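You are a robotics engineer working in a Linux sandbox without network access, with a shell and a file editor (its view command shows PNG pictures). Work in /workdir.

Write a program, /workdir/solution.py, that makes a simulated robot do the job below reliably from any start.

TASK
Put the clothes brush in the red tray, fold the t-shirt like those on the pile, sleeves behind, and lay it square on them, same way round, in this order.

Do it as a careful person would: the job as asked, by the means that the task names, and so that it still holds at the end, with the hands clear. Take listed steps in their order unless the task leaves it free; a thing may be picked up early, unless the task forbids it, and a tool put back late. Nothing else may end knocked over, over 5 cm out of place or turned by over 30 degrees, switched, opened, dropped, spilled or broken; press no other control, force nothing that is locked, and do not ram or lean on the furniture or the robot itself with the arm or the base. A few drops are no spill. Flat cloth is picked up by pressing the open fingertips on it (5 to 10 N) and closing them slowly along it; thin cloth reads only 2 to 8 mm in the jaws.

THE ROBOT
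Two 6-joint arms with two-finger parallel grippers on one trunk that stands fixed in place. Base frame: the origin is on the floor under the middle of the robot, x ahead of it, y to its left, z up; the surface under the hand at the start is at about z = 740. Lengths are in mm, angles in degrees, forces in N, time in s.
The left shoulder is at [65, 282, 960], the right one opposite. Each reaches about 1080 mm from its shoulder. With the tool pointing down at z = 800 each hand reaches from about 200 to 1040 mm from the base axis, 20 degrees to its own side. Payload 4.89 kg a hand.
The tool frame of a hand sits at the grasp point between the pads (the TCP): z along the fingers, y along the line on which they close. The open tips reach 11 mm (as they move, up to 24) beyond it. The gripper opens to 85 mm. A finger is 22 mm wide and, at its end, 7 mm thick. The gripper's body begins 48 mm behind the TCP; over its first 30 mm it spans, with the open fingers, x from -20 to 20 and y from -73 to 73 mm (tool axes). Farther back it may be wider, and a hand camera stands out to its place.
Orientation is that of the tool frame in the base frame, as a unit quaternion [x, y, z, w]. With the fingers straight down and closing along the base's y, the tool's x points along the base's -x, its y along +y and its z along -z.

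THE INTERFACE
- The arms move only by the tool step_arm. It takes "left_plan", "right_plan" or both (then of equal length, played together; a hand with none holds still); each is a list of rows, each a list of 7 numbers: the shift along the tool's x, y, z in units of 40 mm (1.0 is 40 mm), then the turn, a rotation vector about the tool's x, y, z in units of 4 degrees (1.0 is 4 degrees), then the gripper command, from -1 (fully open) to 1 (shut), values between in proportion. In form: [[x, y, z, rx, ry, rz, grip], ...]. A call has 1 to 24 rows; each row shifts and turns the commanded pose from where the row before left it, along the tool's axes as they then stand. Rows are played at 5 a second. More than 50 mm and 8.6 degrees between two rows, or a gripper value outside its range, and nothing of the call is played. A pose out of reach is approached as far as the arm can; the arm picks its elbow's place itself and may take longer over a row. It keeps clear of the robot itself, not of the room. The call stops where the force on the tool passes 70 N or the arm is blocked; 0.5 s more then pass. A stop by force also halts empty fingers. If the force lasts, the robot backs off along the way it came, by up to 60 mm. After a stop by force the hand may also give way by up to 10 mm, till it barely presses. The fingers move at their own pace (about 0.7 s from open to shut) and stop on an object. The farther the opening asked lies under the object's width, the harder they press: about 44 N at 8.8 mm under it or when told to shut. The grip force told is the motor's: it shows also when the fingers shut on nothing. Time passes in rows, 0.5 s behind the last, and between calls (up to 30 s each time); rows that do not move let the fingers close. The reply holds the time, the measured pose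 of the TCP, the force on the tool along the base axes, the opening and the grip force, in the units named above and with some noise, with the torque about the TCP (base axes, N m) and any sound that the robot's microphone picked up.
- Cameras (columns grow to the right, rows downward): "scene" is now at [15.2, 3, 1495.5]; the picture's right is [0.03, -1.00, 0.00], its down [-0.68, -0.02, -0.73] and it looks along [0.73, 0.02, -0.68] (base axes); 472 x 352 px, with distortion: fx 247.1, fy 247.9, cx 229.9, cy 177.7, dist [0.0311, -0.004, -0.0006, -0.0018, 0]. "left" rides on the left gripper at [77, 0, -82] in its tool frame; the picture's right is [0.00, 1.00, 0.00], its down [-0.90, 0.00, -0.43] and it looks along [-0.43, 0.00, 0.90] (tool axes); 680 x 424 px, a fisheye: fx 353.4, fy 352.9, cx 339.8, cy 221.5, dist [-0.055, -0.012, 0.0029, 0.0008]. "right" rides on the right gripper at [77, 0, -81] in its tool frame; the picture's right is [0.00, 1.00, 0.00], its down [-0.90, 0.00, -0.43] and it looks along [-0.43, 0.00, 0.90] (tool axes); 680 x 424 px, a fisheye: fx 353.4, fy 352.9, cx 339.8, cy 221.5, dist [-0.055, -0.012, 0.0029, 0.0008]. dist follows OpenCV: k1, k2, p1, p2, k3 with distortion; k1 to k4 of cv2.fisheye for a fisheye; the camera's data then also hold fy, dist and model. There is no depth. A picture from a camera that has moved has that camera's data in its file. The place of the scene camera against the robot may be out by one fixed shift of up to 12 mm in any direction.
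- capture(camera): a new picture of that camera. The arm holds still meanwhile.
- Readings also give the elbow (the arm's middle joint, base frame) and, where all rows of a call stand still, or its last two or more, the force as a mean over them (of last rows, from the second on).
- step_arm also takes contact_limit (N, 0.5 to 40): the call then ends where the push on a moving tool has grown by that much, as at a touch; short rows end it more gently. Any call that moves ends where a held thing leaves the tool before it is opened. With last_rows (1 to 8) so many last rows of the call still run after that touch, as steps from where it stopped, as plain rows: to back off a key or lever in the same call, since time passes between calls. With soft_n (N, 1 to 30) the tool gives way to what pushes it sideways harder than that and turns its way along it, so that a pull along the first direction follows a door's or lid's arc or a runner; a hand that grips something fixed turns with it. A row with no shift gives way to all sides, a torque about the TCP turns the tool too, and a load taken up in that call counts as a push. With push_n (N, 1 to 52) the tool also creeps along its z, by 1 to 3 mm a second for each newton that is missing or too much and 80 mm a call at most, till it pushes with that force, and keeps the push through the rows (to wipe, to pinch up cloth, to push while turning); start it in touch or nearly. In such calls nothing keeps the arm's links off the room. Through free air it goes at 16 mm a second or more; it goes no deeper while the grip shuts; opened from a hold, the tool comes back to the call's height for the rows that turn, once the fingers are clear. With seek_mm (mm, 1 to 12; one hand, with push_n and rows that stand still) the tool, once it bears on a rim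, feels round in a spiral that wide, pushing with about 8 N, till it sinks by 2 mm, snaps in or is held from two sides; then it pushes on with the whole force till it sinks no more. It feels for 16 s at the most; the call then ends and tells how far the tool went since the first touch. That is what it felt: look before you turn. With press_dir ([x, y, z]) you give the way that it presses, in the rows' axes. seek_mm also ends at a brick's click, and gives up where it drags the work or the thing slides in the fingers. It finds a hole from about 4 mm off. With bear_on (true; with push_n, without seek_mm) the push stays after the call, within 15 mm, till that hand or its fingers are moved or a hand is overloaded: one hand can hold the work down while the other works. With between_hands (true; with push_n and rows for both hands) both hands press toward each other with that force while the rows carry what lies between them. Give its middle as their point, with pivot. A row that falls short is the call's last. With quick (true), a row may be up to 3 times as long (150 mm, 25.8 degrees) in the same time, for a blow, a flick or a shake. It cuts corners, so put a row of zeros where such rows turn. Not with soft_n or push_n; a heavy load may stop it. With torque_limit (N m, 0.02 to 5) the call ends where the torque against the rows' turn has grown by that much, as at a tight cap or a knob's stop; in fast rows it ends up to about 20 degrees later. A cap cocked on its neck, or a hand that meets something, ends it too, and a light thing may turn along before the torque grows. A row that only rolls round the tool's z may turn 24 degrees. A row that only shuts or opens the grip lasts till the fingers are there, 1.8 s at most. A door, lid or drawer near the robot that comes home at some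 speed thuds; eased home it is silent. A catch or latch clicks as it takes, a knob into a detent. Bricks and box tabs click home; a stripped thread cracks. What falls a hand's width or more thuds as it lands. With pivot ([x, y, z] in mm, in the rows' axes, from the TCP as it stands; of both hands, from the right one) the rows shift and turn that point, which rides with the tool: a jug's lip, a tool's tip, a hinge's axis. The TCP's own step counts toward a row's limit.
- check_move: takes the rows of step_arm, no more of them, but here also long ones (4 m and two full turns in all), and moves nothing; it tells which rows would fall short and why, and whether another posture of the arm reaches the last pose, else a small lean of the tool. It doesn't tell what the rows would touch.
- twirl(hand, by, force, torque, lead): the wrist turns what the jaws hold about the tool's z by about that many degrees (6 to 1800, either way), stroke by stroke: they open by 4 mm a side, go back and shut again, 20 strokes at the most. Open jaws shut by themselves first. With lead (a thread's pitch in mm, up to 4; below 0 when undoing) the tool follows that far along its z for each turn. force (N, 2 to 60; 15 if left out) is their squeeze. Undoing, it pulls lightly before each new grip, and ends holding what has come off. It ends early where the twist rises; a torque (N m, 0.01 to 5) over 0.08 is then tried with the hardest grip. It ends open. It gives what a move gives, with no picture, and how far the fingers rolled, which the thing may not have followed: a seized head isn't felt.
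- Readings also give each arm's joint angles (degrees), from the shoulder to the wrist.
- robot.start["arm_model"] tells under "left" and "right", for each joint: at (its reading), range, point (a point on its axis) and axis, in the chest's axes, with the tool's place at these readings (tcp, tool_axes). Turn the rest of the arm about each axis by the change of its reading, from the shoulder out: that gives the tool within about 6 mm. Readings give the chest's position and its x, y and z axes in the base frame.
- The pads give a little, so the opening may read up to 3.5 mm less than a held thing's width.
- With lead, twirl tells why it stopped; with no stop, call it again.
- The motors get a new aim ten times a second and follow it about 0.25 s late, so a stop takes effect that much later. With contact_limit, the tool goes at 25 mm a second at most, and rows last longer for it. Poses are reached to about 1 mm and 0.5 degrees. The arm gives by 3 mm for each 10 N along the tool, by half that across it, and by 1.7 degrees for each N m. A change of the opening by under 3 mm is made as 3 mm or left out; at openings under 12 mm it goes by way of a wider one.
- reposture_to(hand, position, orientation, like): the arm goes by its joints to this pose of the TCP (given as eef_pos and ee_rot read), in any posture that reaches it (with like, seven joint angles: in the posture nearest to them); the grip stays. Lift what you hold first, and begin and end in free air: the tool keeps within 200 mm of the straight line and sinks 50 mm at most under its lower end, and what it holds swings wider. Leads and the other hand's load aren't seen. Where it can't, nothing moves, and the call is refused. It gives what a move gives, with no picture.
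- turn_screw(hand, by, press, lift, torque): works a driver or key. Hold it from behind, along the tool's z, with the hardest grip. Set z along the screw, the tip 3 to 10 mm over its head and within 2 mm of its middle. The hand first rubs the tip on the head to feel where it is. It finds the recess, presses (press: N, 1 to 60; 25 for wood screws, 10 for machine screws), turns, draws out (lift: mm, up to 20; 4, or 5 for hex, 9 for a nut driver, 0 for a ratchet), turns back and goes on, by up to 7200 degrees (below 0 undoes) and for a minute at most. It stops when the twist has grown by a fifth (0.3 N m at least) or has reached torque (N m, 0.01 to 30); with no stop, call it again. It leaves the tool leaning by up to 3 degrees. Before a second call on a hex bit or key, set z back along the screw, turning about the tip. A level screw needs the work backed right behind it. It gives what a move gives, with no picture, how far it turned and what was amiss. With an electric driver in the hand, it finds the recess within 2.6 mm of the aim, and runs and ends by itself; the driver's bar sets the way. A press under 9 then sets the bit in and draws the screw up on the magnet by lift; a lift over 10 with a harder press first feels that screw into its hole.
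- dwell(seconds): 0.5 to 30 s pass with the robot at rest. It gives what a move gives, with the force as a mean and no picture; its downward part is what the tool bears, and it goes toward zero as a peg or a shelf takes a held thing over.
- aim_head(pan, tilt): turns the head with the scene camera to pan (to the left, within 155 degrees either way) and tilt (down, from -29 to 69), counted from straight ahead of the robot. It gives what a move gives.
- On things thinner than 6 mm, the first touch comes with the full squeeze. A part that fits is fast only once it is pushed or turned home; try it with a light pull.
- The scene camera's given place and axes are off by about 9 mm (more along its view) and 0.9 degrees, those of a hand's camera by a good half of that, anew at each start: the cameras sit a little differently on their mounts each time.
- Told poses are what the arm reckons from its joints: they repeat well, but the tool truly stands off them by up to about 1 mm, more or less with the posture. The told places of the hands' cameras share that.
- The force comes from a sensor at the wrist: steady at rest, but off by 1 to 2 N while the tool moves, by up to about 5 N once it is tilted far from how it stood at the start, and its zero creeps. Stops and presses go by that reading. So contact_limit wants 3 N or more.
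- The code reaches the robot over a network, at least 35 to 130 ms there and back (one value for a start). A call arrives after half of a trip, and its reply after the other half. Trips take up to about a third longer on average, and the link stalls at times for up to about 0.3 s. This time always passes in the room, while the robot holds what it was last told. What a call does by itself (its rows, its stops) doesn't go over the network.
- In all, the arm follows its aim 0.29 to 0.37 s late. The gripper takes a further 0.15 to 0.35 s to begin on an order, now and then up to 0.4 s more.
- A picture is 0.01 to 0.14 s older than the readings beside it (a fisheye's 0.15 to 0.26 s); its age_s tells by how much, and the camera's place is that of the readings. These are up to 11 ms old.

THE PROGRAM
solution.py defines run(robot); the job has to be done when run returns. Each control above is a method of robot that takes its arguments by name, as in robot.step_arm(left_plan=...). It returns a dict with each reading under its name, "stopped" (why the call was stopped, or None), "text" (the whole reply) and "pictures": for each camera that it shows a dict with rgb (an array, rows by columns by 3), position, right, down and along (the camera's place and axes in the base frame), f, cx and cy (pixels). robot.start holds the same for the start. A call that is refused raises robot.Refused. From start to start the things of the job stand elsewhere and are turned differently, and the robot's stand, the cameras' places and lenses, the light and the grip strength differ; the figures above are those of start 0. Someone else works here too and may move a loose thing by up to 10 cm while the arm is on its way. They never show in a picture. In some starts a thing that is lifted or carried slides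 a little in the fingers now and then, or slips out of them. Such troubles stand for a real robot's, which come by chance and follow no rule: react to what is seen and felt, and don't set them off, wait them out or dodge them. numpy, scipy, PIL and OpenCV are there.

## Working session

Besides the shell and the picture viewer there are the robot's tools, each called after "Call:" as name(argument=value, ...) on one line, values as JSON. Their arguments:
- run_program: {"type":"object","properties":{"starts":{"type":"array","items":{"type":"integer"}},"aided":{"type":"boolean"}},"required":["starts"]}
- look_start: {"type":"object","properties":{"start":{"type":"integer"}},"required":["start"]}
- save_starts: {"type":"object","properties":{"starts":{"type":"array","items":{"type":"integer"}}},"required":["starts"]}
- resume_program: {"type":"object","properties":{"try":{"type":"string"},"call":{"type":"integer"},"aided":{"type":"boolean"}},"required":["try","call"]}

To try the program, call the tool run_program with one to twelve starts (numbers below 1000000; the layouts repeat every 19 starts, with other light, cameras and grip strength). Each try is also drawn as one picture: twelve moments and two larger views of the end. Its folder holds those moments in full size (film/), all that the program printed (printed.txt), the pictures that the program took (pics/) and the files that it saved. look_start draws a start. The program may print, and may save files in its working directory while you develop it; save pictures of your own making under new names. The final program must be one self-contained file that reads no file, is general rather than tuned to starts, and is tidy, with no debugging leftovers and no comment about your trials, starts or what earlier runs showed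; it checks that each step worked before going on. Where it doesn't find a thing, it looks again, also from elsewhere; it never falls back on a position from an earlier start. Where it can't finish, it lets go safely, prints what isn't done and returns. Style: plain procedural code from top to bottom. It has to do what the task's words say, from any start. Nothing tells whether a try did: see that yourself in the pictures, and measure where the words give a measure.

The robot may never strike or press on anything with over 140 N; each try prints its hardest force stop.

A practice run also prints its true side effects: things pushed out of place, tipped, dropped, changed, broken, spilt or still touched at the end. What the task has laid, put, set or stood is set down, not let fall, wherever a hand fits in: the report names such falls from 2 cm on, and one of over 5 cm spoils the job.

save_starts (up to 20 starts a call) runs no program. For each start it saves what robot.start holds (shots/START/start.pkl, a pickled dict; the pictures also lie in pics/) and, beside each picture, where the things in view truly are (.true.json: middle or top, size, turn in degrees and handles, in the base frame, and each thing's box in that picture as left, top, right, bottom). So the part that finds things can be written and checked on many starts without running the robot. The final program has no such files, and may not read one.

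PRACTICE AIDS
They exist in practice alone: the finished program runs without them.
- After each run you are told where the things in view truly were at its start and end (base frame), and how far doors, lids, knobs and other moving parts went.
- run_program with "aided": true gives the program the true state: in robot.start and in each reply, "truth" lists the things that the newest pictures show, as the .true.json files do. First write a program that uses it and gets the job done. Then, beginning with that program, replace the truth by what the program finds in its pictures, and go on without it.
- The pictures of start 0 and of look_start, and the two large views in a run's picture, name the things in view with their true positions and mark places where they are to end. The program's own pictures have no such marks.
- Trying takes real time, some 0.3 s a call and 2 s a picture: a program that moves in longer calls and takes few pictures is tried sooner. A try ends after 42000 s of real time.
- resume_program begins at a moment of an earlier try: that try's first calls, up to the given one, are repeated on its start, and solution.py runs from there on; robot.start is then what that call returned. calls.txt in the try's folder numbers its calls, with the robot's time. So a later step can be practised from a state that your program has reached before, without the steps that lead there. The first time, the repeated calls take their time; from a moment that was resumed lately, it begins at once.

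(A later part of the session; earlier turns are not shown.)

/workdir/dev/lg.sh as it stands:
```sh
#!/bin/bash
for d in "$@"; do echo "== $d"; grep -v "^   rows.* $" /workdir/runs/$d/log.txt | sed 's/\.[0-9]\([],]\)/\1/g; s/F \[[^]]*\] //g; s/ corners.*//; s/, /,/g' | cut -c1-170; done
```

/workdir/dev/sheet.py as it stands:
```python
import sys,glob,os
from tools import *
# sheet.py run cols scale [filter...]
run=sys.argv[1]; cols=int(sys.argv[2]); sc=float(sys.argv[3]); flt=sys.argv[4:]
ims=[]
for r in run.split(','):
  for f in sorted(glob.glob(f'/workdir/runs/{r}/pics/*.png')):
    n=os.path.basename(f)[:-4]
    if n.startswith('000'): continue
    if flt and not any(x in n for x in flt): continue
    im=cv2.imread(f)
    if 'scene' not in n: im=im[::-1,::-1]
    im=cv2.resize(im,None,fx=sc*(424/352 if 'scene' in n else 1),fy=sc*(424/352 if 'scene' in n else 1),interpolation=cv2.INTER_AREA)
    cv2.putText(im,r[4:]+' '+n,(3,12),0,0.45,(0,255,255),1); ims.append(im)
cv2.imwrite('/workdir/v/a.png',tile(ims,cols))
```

Call:
run_program(starts=[0,2,3,5,7,9], aided=true)

```text
start 0: the program ran to its end; ended at 88 s after 35 calls; force stops 1, the hardest at 76 N; side effects: tee caddy was pushed out of place; studio tee is still touched; picture: runs/007_start0/film.png
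truly, at the start (base frame, mm): clothes brush middle [912.0, -353.0, 795.0], turned -80.0 degrees; tee caddy top [804.0, 438.0, 744.0], turned -97.0 degrees; teal t-shirt middle [847.0, -29.0, 784.0], its own corners (two of the hem, then the upper outer ends) [[855.0, -122.0, 743.0], [829.0, -18.0, 742.0], [972.0, -109.0, 752.0], [788.0, -97.0, 741.0]], the middle of its top edge [879.0, 81.0, 744.0], 12% lying open; red tray middle [804.0, 438.0, 757.0], turned -97.0 degrees; folded teal t-shirt middle [922.0, -371.0, 769.0], turned -94.0 degrees; folded teal t-shirt middle [916.0, -365.0, 750.0], turned -96.0 degrees
truly, at the end (base frame, mm): teal t-shirt middle [879.0, 116.0, 775.0], its own corners (two of the hem, then the upper outer ends) [[728.0, 137.0, 742.0], [942.0, 520.0, 742.0], [616.0, 283.0, 744.0], [962.0, -305.0, 832.0]], the middle of its top edge [727.0, -57.0, 742.0], 53% lying open; folded teal t-shirt middle [922.0, -371.0, 769.0], turned -94.0 degrees; folded teal t-shirt middle [916.0, -365.0, 750.0], turned -96.0 degrees; dust collector leaflet middle [919.0, -260.0, 513.0], turned -90.0 degrees; red tray middle [731.0, 817.0, 757.0], turned -90.0 degrees

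start 2: the program ran to its end; ended at 151 s after 43 calls; force stops 1, the hardest at 70 N; side effects: tee caddy was pushed out of place; studio tee is still touched; picture: runs/007_start2/film.png
truly, at the start (base frame, mm): clothes brush middle [912.0, -307.0, 795.0], turned -80.0 degrees; tee caddy top [822.0, 452.0, 744.0], turned -73.0 degrees; teal t-shirt middle [893.0, -12.0, 784.0], its own corners (two of the hem, then the upper outer ends) [[885.0, 82.0, 743.0], [911.0, -23.0, 742.0], [767.0, 68.0, 752.0], [952.0, 57.0, 741.0]], the middle of its top edge [861.0, -121.0, 744.0], 12% lying open; folded teal t-shirt middle [922.0, -326.0, 769.0], turned -94.0 degrees; folded teal t-shirt middle [916.0, -320.0, 750.0], turned -97.0 degrees; red tray middle [822.0, 452.0, 757.0], turned -73.0 degrees
truly, at the end (base frame, mm): teal t-shirt middle [915.0, 50.0, 779.0], its own corners (two of the hem, then the upper outer ends) [[949.0, 476.0, 849.0], [768.0, 218.0, 742.0], [933.0, -280.0, 858.0], [721.0, 67.0, 742.0]], the middle of its top edge [942.0, -211.0, 781.0], 35% lying open; folded teal t-shirt middle [922.0, -326.0, 769.0], turned -94.0 degrees; folded teal t-shirt middle [916.0, -320.0, 750.0], turned -97.0 degrees; dust collector leaflet middle [919.0, -260.0, 513.0], turned -90.0 degrees

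start 3: the program crashed; ended at 2 s after 2 calls; force stops 0; side effects: none; picture: runs/007_start3/film.png
truly, at the start (base frame, mm): clothes brush middle [892.0, -370.0, 795.0], turned -89.0 degrees; tee caddy top [839.0, 438.0, 744.0], turned -101.0 degrees; teal t-shirt middle [893.0, -12.0, 784.0], its own corners (two of the hem, then the upper outer ends) [[885.0, 82.0, 743.0], [911.0, -23.0, 742.0], [767.0, 68.0, 752.0], [952.0, 57.0, 741.0]], the middle of its top edge [861.0, -121.0, 744.0], 12% lying open; folded teal t-shirt middle [899.0, -389.0, 769.0], turned -102.0 degrees; folded teal t-shirt middle [894.0, -382.0, 750.0], turned -105.0 degrees
truly, at the end (base frame, mm): clothes brush middle [892.0, -370.0, 795.0], turned -89.0 degrees; tee caddy top [839.0, 438.0, 744.0], turned -101.0 degrees; teal t-shirt middle [893.0, -12.0, 784.0], its own corners (two of the hem, then the upper outer ends) [[885.0, 82.0, 743.0], [911.0, -23.0, 742.0], [767.0, 68.0, 752.0], [952.0, 57.0, 741.0]], the middle of its top edge [861.0, -121.0, 744.0], 12% lying open
Traceback (most recent call last):
  File "solution.py", line 424, in run
    brush_and_tray((b["centre"], norm_az(b["yaw"] + 90)), (t["centre"], norm_az(t["yaw"] + 90)))
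                                                           ~^^^^^^^^^^
TypeError: 'NoneType' object is not subscriptable

start 5: the program crashed; ended at 2 s after 2 calls; force stops 0; side effects: none; picture: runs/007_start5/film.png
truly, at the start (base frame, mm): clothes brush middle [922.0, -325.0, 795.0], turned -57.0 degrees; tee caddy top [836.0, 445.0, 744.0], turned -97.0 degrees; teal t-shirt middle [847.0, -29.0, 784.0], its own corners (two of the hem, then the upper outer ends) [[855.0, -122.0, 743.0], [829.0, -18.0, 742.0], [972.0, -109.0, 752.0], [788.0, -97.0, 741.0]], the middle of its top edge [879.0, 81.0, 744.0], 12% lying open
truly, at the end (base frame, mm): clothes brush middle [922.0, -325.0, 795.0], turned -57.0 degrees; tee caddy top [836.0, 445.0, 744.0], turned -97.0 degrees; teal t-shirt middle [847.0, -29.0, 784.0], its own corners (two of the hem, then the upper outer ends) [[855.0, -122.0, 743.0], [829.0, -18.0, 742.0], [972.0, -109.0, 752.0], [788.0, -97.0, 741.0]], the middle of its top edge [879.0, 81.0, 744.0], 12% lying open
Traceback (most recent call last):
  File "solution.py", line 422, in run
    S["pile"] = (p["centre"], norm_az(p["yaw"] + 90))
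                 ~^^^^^^^^^^
TypeError: 'NoneType' object is not subscriptable

start 7: the program ran to its end; ended at 87 s after 35 calls; force stops 0; side effects: tee caddy was pushed out of place; studio tee is still touched; picture: runs/007_start7/film.png
truly, at the start (base frame, mm): clothes brush middle [889.0, -403.0, 795.0], turned -70.0 degrees; tee caddy top [831.0, 446.0, 744.0], turned -75.0 degrees; teal t-shirt middle [847.0, -29.0, 784.0], its own corners (two of the hem, then the upper outer ends) [[855.0, -122.0, 743.0], [829.0, -18.0, 742.0], [972.0, -109.0, 752.0], [788.0, -97.0, 741.0]], the middle of its top edge [879.0, 81.0, 744.0], 12% lying open; folded teal t-shirt middle [902.0, -419.0, 769.0], turned -83.0 degrees; folded teal t-shirt middle [895.0, -414.0, 750.0], turned -86.0 degrees; red tray middle [831.0, 446.0, 757.0], turned -75.0 degrees
truly, at the end (base frame, mm): clothes brush middle [721.0, 827.0, 760.0], turned -88.0 degrees; teal t-shirt middle [861.0, 118.0, 773.0], its own corners (two of the hem, then the upper outer ends) [[815.0, 198.0, 742.0], [913.0, 494.0, 845.0], [597.0, 263.0, 688.0], [959.0, -297.0, 829.0]], the middle of its top edge [701.0, -81.0, 742.0], 60% lying open; folded teal t-shirt middle [902.0, -419.0, 769.0], turned -83.0 degrees; folded teal t-shirt middle [895.0, -414.0, 750.0], turned -86.0 degrees; dust collector leaflet middle [919.0, -260.0, 513.0], turned -90.0 degrees; red tray middle [721.0, 820.0, 757.0], turned -90.0 degrees

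start 9: the program crashed; ended at 2 s after 2 calls; force stops 0; side effects: none; picture: runs/007_start9/film.png
truly, at the start (base frame, mm): clothes brush middle [847.0, -338.0, 795.0], turned -83.0 degrees; tee caddy top [781.0, 449.0, 744.0], turned -94.0 degrees; teal t-shirt middle [893.0, -12.0, 784.0], its own corners (two of the hem, then the upper outer ends) [[885.0, 82.0, 743.0], [911.0, -23.0, 742.0], [767.0, 68.0, 752.0], [952.0, 57.0, 741.0]], the middle of its top edge [861.0, -121.0, 744.0], 12% lying open; folded teal t-shirt middle [856.0, -357.0, 769.0], turned -97.0 degrees
truly, at the end (base frame, mm): clothes brush middle [847.0, -338.0, 795.0], turned -83.0 degrees; tee caddy top [781.0, 449.0, 744.0], turned -94.0 degrees; teal t-shirt middle [893.0, -12.0, 784.0], its own corners (two of the hem, then the upper outer ends) [[885.0, 82.0, 743.0], [911.0, -23.0, 742.0], [767.0, 68.0, 752.0], [952.0, 57.0, 741.0]], the middle of its top edge [861.0, -121.0, 744.0], 12% lying open
Traceback (most recent call last):
  File "solution.py", line 424, in run
    brush_and_tray((b["centre"], norm_az(b["yaw"] + 90)), (t["centre"], norm_az(t["yaw"] + 90)))
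                                                           ~^^^^^^^^^^
TypeError: 'NoneType' object is not subscriptable
```

```bash
cd /workdir/dev; ./lg.sh 007_start0 007_start2 | grep -v "  low\|head low"; ./lg.sh 007_start7 | grep "LENGTH\|stop\|wall\|laid\|stretched"; python3 sheet.py 007_start0,007_start7,007_start2 5 0.65 scene
```

```text
== 007_start0
[brush] real 4 clock 5.5 | l [599,430,1049] o 85.2 | r [911,-352,803] o 39.5 
   rows 1 quick False took 1.7 miss {'r': 9.8} stopped in row 1 (right hand): the force on the tool changed by as much as was asked; the commanded pose now lies on the ro
[set] real 9 clock 10.5 | l [599,430,1050] o 85.2 | r [689,190,764] o 39.5 stopped in row 1 (right hand): the force on the tool changed by as much as was asked; the comma
   rows 7 quick True took 1.2 miss {'l': 195.7} stopped in row 3 (left hand): the held thing left the tool; the commanded pose is now the measured one
   rows 3 quick True took 1.3 miss {'l': 75.4} stopped in row 3 (left hand): the force on the tool passed its limit at 76 N (the readings are from after the stop); the co
[in tray] real 17 clock 20.4 | l [775,377,792] o 30.8 | r [523,-328,1098] o 84.8 stopped in row 3 (left hand): the force on the tool passed its limit at 76 N (the reading
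[wall] real 21 clock 25.2 | l [797,383,781] o 4.8 | r [520,-331,1099] o 84.8 
[parked] real 26 clock 29.3 | l [718,762,910] o 30.0 | r [520,-330,1099] o 84.8 
[lifted] real 111 clock 39.5 | l [608,197,1660] o 6.0 | r [479,-199,999] o 84.8 
  truth hang H1 H2 S1 S2 [[653,179,1382],[699,170,1343],[686,293,1312],[587,185,1280]] neck [648,303,1353] open 0.09 top 1681.0
  tip [ 602.  191. 1272.] length 389
[took] real 412 clock 66.3 | l [609,197,1660] o 6.0 | r [607,199,1295] o 4.8 
  truth took H1 H2 S1 S2 [[660,191,1379],[706,176,1342],[704,293,1314],[620,219,1281]] neck [671,307,1355] open 0.08 top 1681.0
LENGTH 365.8044832967471
[swapped] real 483 clock 72.8 | l [478,198,1000] o 85.2 | r [607,-199,1662] o 4.8 
  truth hang H1 H2 S1 S2 [[653,-123,1115],[654,-120,877],[666,-210,963],[635,-210,1668]] neck [697,-169,1300] open 0.09 top 1675.0
  tip [ 652. -125.  880.] length 782
   rows 10 quick True took 2.8 miss {'l': 61.9} stopped in row 6 (left hand): the arm was blocked (forearm on something outside); the commanded pose is now the measured o
[took] real 541 clock 80.3 | l [615,-90,889] o 68.0 | r [608,-200,1661] o 4.8 stopped in row 6 (left hand): the arm was blocked (forearm on something outside); the comman
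  truth took H1 H2 S1 S2 [[663,-134,1113],[667,-135,876],[660,-221,962],[636,-211,1666]] neck [697,-179,1299] open 0.09 top 1674.0
LENGTH 780.1500624879804
[stretched] real 570 clock 83.2 | l [618,485,1399] o 1.5 | r [619,-284,1400] o 4.8 
  truth stretched H1 H2 S1 S2 [[648,138,1054],[623,522,1278],[588,300,1003],[634,-304,1387]] neck [622,-57,1107] open 0.14 top 1402.0
[laid] real 606 clock 86.4 | l [950,486,850] o 1.5 | r [950,-285,850] o 4.8 
  truth laid H1 H2 S1 S2 [[728,137,742],[942,520,742],[616,283,744],[962,-305,832]] neck [727,-57,742] open 0.53 top 850.0
== 007_start2
[brush] real 4 clock 5.5 | l [599,430,1050] o 85.1 | r [912,-308,803] o 39.6 
   rows 1 quick False took 1.9 miss {'r': 7.5} stopped in row 1 (right hand): the force on the tool changed by as much as was asked; the commanded pose now lies on the ro
[set] real 9 clock 10.8 | l [599,431,1049] o 85.1 | r [690,189,762] o 39.6 stopped in row 1 (right hand): the force on the tool changed by as much as was asked; the comma
   rows 1 quick False took 1.6 miss {'l': 10.2} stopped in row 1 (left hand): the force on the tool changed by as much as was asked; the commanded pose now lies on the ro
[in tray] real 19 clock 22.8 | l [822,452,766] o 39.6 | r [520,-329,1100] o 84.8 stopped in row 1 (left hand): the force on the tool changed by as much as was asked; the 
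[wall] real 22 clock 26.3 | l [835,404,777] o 5.2 | r [519,-329,1100] o 84.8 
   rows 15 quick True took 3.6 miss {'l': 156.4} stopped in row 13 (left hand): the force on the tool passed its limit at 70 N (the readings are from after the stop); the
[parked] real 26 clock 29.9 | l [722,758,767] o 27.2 | r [519,-329,1100] o 84.8 stopped in row 13 (left hand): the force on the tool passed its limit at 70 N (the reading
[lifted] real 116 clock 40.8 | l [612,199,1661] o 4.9 | r [480,-199,999] o 84.8 
  truth hang H1 H2 S1 S2 [[701,228,1369],[650,275,1337],[534,257,1239],[690,173,1266]] neck [572,161,1287] open 0.09 top 1667.0
  tip [ 587.  203. 1244.] length 417
[took] real 481 clock 72.2 | l [612,198,1660] o 4.9 | r [592,210,1269] o 6.8 
  truth took H1 H2 S1 S2 [[712,229,1369],[649,277,1336],[589,213,1229],[714,181,1266]] neck [590,160,1283] open 0.08 top 1666.0
LENGTH 393.0725378349397
[swapped] real 587 clock 78.6 | l [482,201,999] o 85.1 | r [608,-199,1660] o 6.8 
  truth hang H1 H2 S1 S2 [[652,-177,974],[527,-192,1129],[617,-233,1673],[661,-210,1378]] neck [558,-195,1656] open 0.06 top 1688.0
  tip [ 638. -224.  982.] length 679
[took] real 972 clock 104.6 | l [644,-231,1006] o 4.0 | r [607,-199,1661] o 6.8 
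  truth took H1 H2 S1 S2 [[647,-234,982],[528,-195,1129],[616,-233,1673],[663,-217,1380]] neck [558,-195,1656] open 0.06 top 1689.0
LENGTH 656.5622285815717
[swapped] real 1041 clock 110.2 | l [610,198,1661] o 4.0 | r [478,-202,1000] o 85.1 
  truth hang H1 H2 S1 S2 [[620,214,1676],[513,147,1293],[521,97,923],[663,158,1133]] neck [580,147,986] open 0.07 top 1680.0
  tip [545. 141. 928.] length 734
[took] real 1268 clock 141.6 | l [609,198,1661] o 4.0 | r [550,149,951] o 7.9 
  truth took H1 H2 S1 S2 [[620,214,1675],[516,171,1290],[540,143,920],[666,184,1133]] neck [589,191,984] open 0.06 top 1680.0
LENGTH 714.5655603231938
[stretched] real 1314 clock 145.2 | l [619,451,1399] o 4.0 | r [618,-252,1400] o 7.6 
  truth stretched H1 H2 S1 S2 [[621,475,1398],[607,212,1103],[602,-281,1406],[643,62,1047]] neck [654,-216,1309] open 0.18 top 1422.0
[laid] real 1372 clock 149.4 | l [948,452,849] o 4.0 | r [947,-252,848] o 7.6 
  truth laid H1 H2 S1 S2 [[949,476,849],[768,218,742],[933,-280,858],[721,67,742]] neck [942,-211,781] open 0.35 top 876.0
   rows 1 quick False took 1.7 miss {'r': 10.8} stopped in row 1 (right hand): the force on the tool changed by as much as was asked; the commanded pose now lies on the r
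[set] real 8 clock 9.6 | l [600,430,1049] o 85.0 | r [690,190,765] o 39.8 stopped in row 1 (right hand): the force on the tool changed by as much as was asked; the comman
   rows 1 quick False took 1.4 miss {'l': 10.2} stopped in row 1 (left hand): the force on the tool changed by as much as was asked; the commanded pose now lies on the ro
[in tray] real 16 clock 19.7 | l [831,445,770] o 39.8 | r [518,-329,1100] o 85.0 stopped in row 1 (left hand): the force on the tool changed by as much as was asked; the 
[wall] real 19 clock 23.6 | l [844,398,775] o 5.9 | r [518,-329,1100] o 85.0 
LENGTH 358.85410684566506
   rows 10 quick True took 3.1 miss {'l': 17.9} stopped in row 6 (left hand): the arm was blocked; the commanded pose is now the measured one
[took] real 489 clock 79.3 | l [618,-88,902] o 67.9 | r [607,-201,1658] o 5.1 stopped in row 6 (left hand): the arm was blocked; the commanded pose is now the measured on
LENGTH 764.4014128715359
[stretched] real 515 clock 81.9 | l [618,476,1400] o 3.1 | r [619,-277,1400] o 4.7 
  truth stretched H1 H2 S1 S2 [[683,186,1107],[583,498,1391],[594,270,949],[635,-296,1385]] neck [630,-81,1082] open 0.16 top 1418.0
[laid] real 550 clock 85.1 | l [948,480,848] o 3.1 | r [947,-277,847] o 4.7 
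  truth laid H1 H2 S1 S2 [[815,198,742],[913,494,845],[597,263,688],[959,-297,829]] neck [701,-81,742] open 0.6 top 871.0
```

View /workdir/v/a.png

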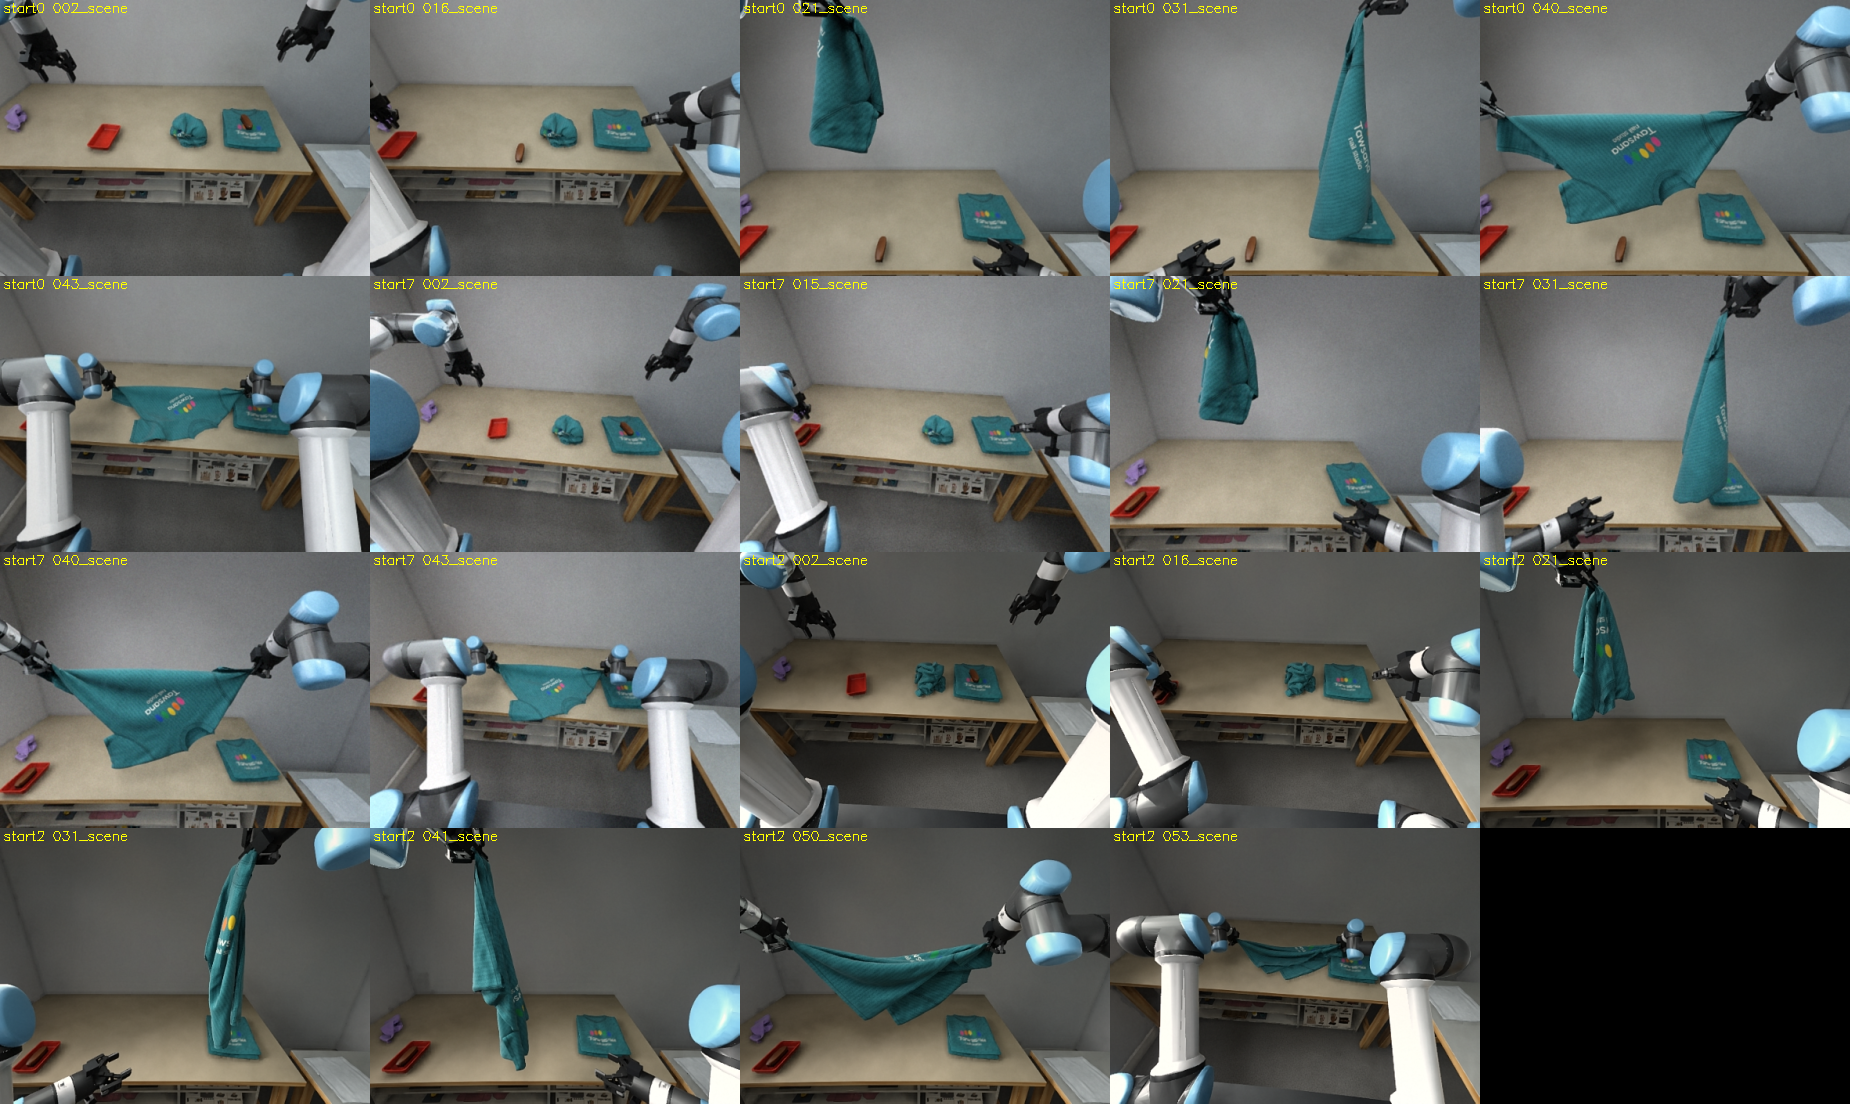

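```bash
cd /workdir/dev; wc -l *.py *.sh; cat base.py cam.py
```

```text
  170 base.py
   39 cam.py
   27 e1.py
   12 e2.py
   36 e3.py
   25 e4.py
   43 e5.py
   25 rig.py
   15 sheet.py
   15 st1.py
   28 tools.py
   93 unf.py
   83 vis.py
    2 lg.sh
    2 mk.sh
  615 total
import time
import numpy as np
import cv2
from scipy import ndimage, optimize
from scipy.spatial.transform import Rotation as Rot, Slerp

HANDS = ("left", "right")
SIDE = {"left": 1.0, "right": -1.0}
OTHER = {"left": "right", "right": "left"}
DOWN = np.array([[-1.0, 0, 0], [0, 1.0, 0], [0, 0, -1.0]])
X, Y, Z = np.eye(3)
OPEN, SHUT = -1.0, 1.0
S = {}


def vec(*a):
    return np.array(a, float)


def unit(v):
    v = np.asarray(v, float)
    return v / (np.linalg.norm(v) + 1e-12)


def rot(axis, deg):
    return Rot.from_rotvec(unit(axis) * np.radians(deg)).as_matrix()


def heading(deg):
    return vec(np.cos(np.radians(deg)), np.sin(np.radians(deg)), 0)


def tool(az=0.0, tilt=0.0, spin=0.0):
    """Tool axes: leaning from straight down by tilt toward azimuth az; without spin the jaws close across that lean."""
    return rot(Z, az) @ rot(Y, -tilt) @ DOWN @ rot(Z, spin)


def gap(mm):
    """Gripper command for an opening."""
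    return 1.0 - mm / 42.5


def arm_joints(h, p, R):
    """Joint angles for a tool pose and the reach that is left (mm, below zero when out of reach)."""
    s = SIDE[h]
    a = R[:, 2]
    w = np.asarray(p, float) - 242.0 * a - vec(60, 420 * s, 960)
    r = max(np.hypot(w[0], w[1]), 135.0)
    az = np.arctan2(w[1], w[0]) + s * np.arcsin(134.0 / r)
    out, n = vec(np.cos(az), np.sin(az), 0), vec(-np.sin(az), np.cos(az), 0)
    u = unit(np.cross(a, n))
    c = w - 100.0 * u
    d = np.hypot(c @ out, c[2])
    bend = np.arccos(np.clip((d * d - 425.0**2 - 392.0**2) / (2 * 425.0 * 392.0), -1, 1))
    lean = np.arctan2(c @ out, c[2]) - np.arctan2(392 * np.sin(bend), 425 + 392 * np.cos(bend))
    pitch = lean + bend + np.arctan2(u[2], u @ out)
    roll = np.arccos(np.clip(-s * (a @ n), -1, 1))
    spin = -s * np.arctan2(u @ R[:, 1], -u @ R[:, 0])
    return np.degrees([-s * az, lean, bend, pitch, roll, spin]), 817.0 - d


def note(reply):
    S["last"] = reply
    return reply


def pos(h):
    return np.array(S["last"][h + "_eef_pos"], float)


def ori(h):
    return Rot.from_quat(S["last"][h + "_ee_rot"]).as_matrix()


def opening(h):
    return S["last"][h + "_opening"]


def begin(robot):
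    S["robot"] = robot
    note(robot.start)
    S["grip"] = {h: (OPEN if opening(h) > 80 else SHUT if robot.start[h + "_finger_force"] > 5 else gap(opening(h))) for h in HANDS}
    S["t0"] = time.time()


def rows_for(h, path):
    p, R = pos(h), ori(h)
    rows = []
    for q, Q, g in path:
        d = R.T @ (np.asarray(q) - p) / 40.0
        w = np.degrees(Rot.from_matrix(R.T @ Q).as_rotvec()) / 4.0
        rows.append([float(x) for x in (*d, *w, np.clip(g, -1, 1))])
        p, R = np.asarray(q), Q
    return rows


def play(paths, **kw):
    n = len(next(iter(paths.values())))
    for i in range(0, n, 24):
        plans = {h + "_plan": rows_for(h, p[i:i + 24]) for h, p in paths.items()}
        rows = np.vstack(list(plans.values()))
        quick = np.linalg.norm(rows[:, :3], axis=1).max() > 1.24 or np.linalg.norm(rows[:, 3:6], axis=1).max() > 2.13
        t = S["last"]["clock"]
        r = note(S["robot"].step_arm(**plans, **kw, **({"quick": True} if quick else {})))
        for h, p in paths.items():
            S["grip"][h] = p[min(i + 23, n - 1)][2]
        miss = {h[0]: round(float(np.linalg.norm(pos(h) - p[min(i + 23, n - 1)][0])), 1) for h, p in paths.items()}
        print(f"   rows {min(24, n - i)} quick {quick} took {r['clock'] - t:.1f} miss {miss}", r["stopped"] or "")
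        if r["stopped"]:
            break
    return r


def plan(frames):
    """Rows for both hands through key frames: {"left": (p, R, grip), "right": ..., "rows": n or "step": mm}."""
    hands = [h for h in HANDS if any(h in f for f in frames)]
    now = {h: (pos(h), ori(h), S["grip"][h]) for h in hands}
    paths = {h: [] for h in hands}
    for f in frames:
        goal = {}
        n = 1.0
        step = f.get("step", 100.0)
        for h in hands:
            given = tuple(f.get(h, ())) + (None,) * 3
            goal[h] = tuple(old if new is None else new for old, new in zip(now[h], given))
            angle = np.degrees(Rot.from_matrix(now[h][1].T @ goal[h][1]).magnitude())
            n = max(n, np.linalg.norm(goal[h][0] - now[h][0]) / step, angle / (0.17 * step))
        ease = f.get("ease", False)
        n = f.get("rows") or int(np.ceil(n * (1.45 if ease else 1.0)))
        ts = np.arange(1, n + 1) / n
        if ease:
            ts = 0.8 * (0.5 - 0.5 * np.cos(np.pi * ts)) + 0.2 * ts
        for h in hands:
            (p, R, g), (q, Q, k) = now[h], goal[h]
            turn = Slerp([0, 1], Rot.from_matrix([R, Q]))
            paths[h] += [(p + (q - p) * t, turn(min(t, 1.0)).as_matrix(), g + (k - g) * t if f.get("slow_grip") else k) for t in ts]
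        now = goal
    return paths


def go(*frames, **kw):
    paths = plan(frames)
    for h, path in paths.items():
        worst = min(arm_joints(h, p, R)[1] for p, R, _ in path)
        if worst < 0:
            print("   out of reach:", h, round(worst))
    return play(paths, **kw)


def look(cam):
    r = S["robot"].capture(camera=cam)
    S["shot"] = r
    return r["pictures"][cam]


def truth(name="teal t-shirt"):
    for src in (S.get("shot", {}), S["last"], S["robot"].start):
        for t in src.get("truth") or []:
            if t["name"] == name:
                return t


def say(tag=""):
    r = S["last"]
    print(f"[{tag}] real {time.time()-S['t0']:.0f} clock {r['clock']}", *(f"| {h[0]} {r[h+'_eef_pos']} F {r[h+'_wrist_force']} o {r[h+'_opening']}" for h in HANDS), r["stopped"] or "", flush=True)


def print(*a, **k):
    with open("log.txt", "a") as f:
        f.write(" ".join(str(x) for x in a) + "\n")


def project(pic, P):
    d = np.asarray(P, float) - pic["position"]
    x, y, z = d @ pic["right"], d @ pic["down"], d @ pic["along"]
    k = pic["dist"]
    if pic["model"] == "fisheye":
        r = np.hypot(x, y) + 1e-9
        t = np.arctan2(r, z)
        s = t * (1 + k[0] * t**2 + k[1] * t**4 + k[2] * t**6 + k[3] * t**8) / r
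        u, v = x * s, y * s
        seen = t < 1.15
    else:
        seen = (z > 1) & (np.hypot(x, y) < 1.9 * z)
        x, y = x / np.maximum(z, 1), y / np.maximum(z, 1)
        r2 = x * x + y * y
        s = 1 + k[0] * r2 + k[1] * r2**2 + k[4] * r2**3
        u = x * s + 2 * k[2] * x * y + k[3] * (r2 + 2 * x * x)
        v = y * s + k[2] * (r2 + 2 * y * y) + 2 * k[3] * x * y
    uv = np.stack([u * pic["f"] + pic["cx"], v * pic["fy"] + pic["cy"]], -1)
    return np.where(seen[..., None], uv, -1000.0)


def rays(pic, uv):
    uv = np.asarray(uv, float)
    K = np.array([[pic["f"], 0, pic["cx"]], [0, pic["fy"], pic["cy"]], [0, 0, 1]])
    pts = uv.reshape(-1, 1, 2)
    if pic["model"] == "fisheye":
        n = cv2.fisheye.undistortPoints(pts, K, np.array(pic["dist"], float))
    else:
        n = cv2.undistortPoints(pts, K, np.array(pic["dist"], float))
    n = n.reshape(uv.shape)
    d = n[..., :1] * pic["right"] + n[..., 1:] * pic["down"] + pic["along"]
    return d / np.linalg.norm(d, axis=-1, keepdims=True)


def on_level(pic, uv, z):
    d = rays(pic, uv)
    return pic["position"] + d * ((z - pic["position"][2]) / d[..., 2:])
```

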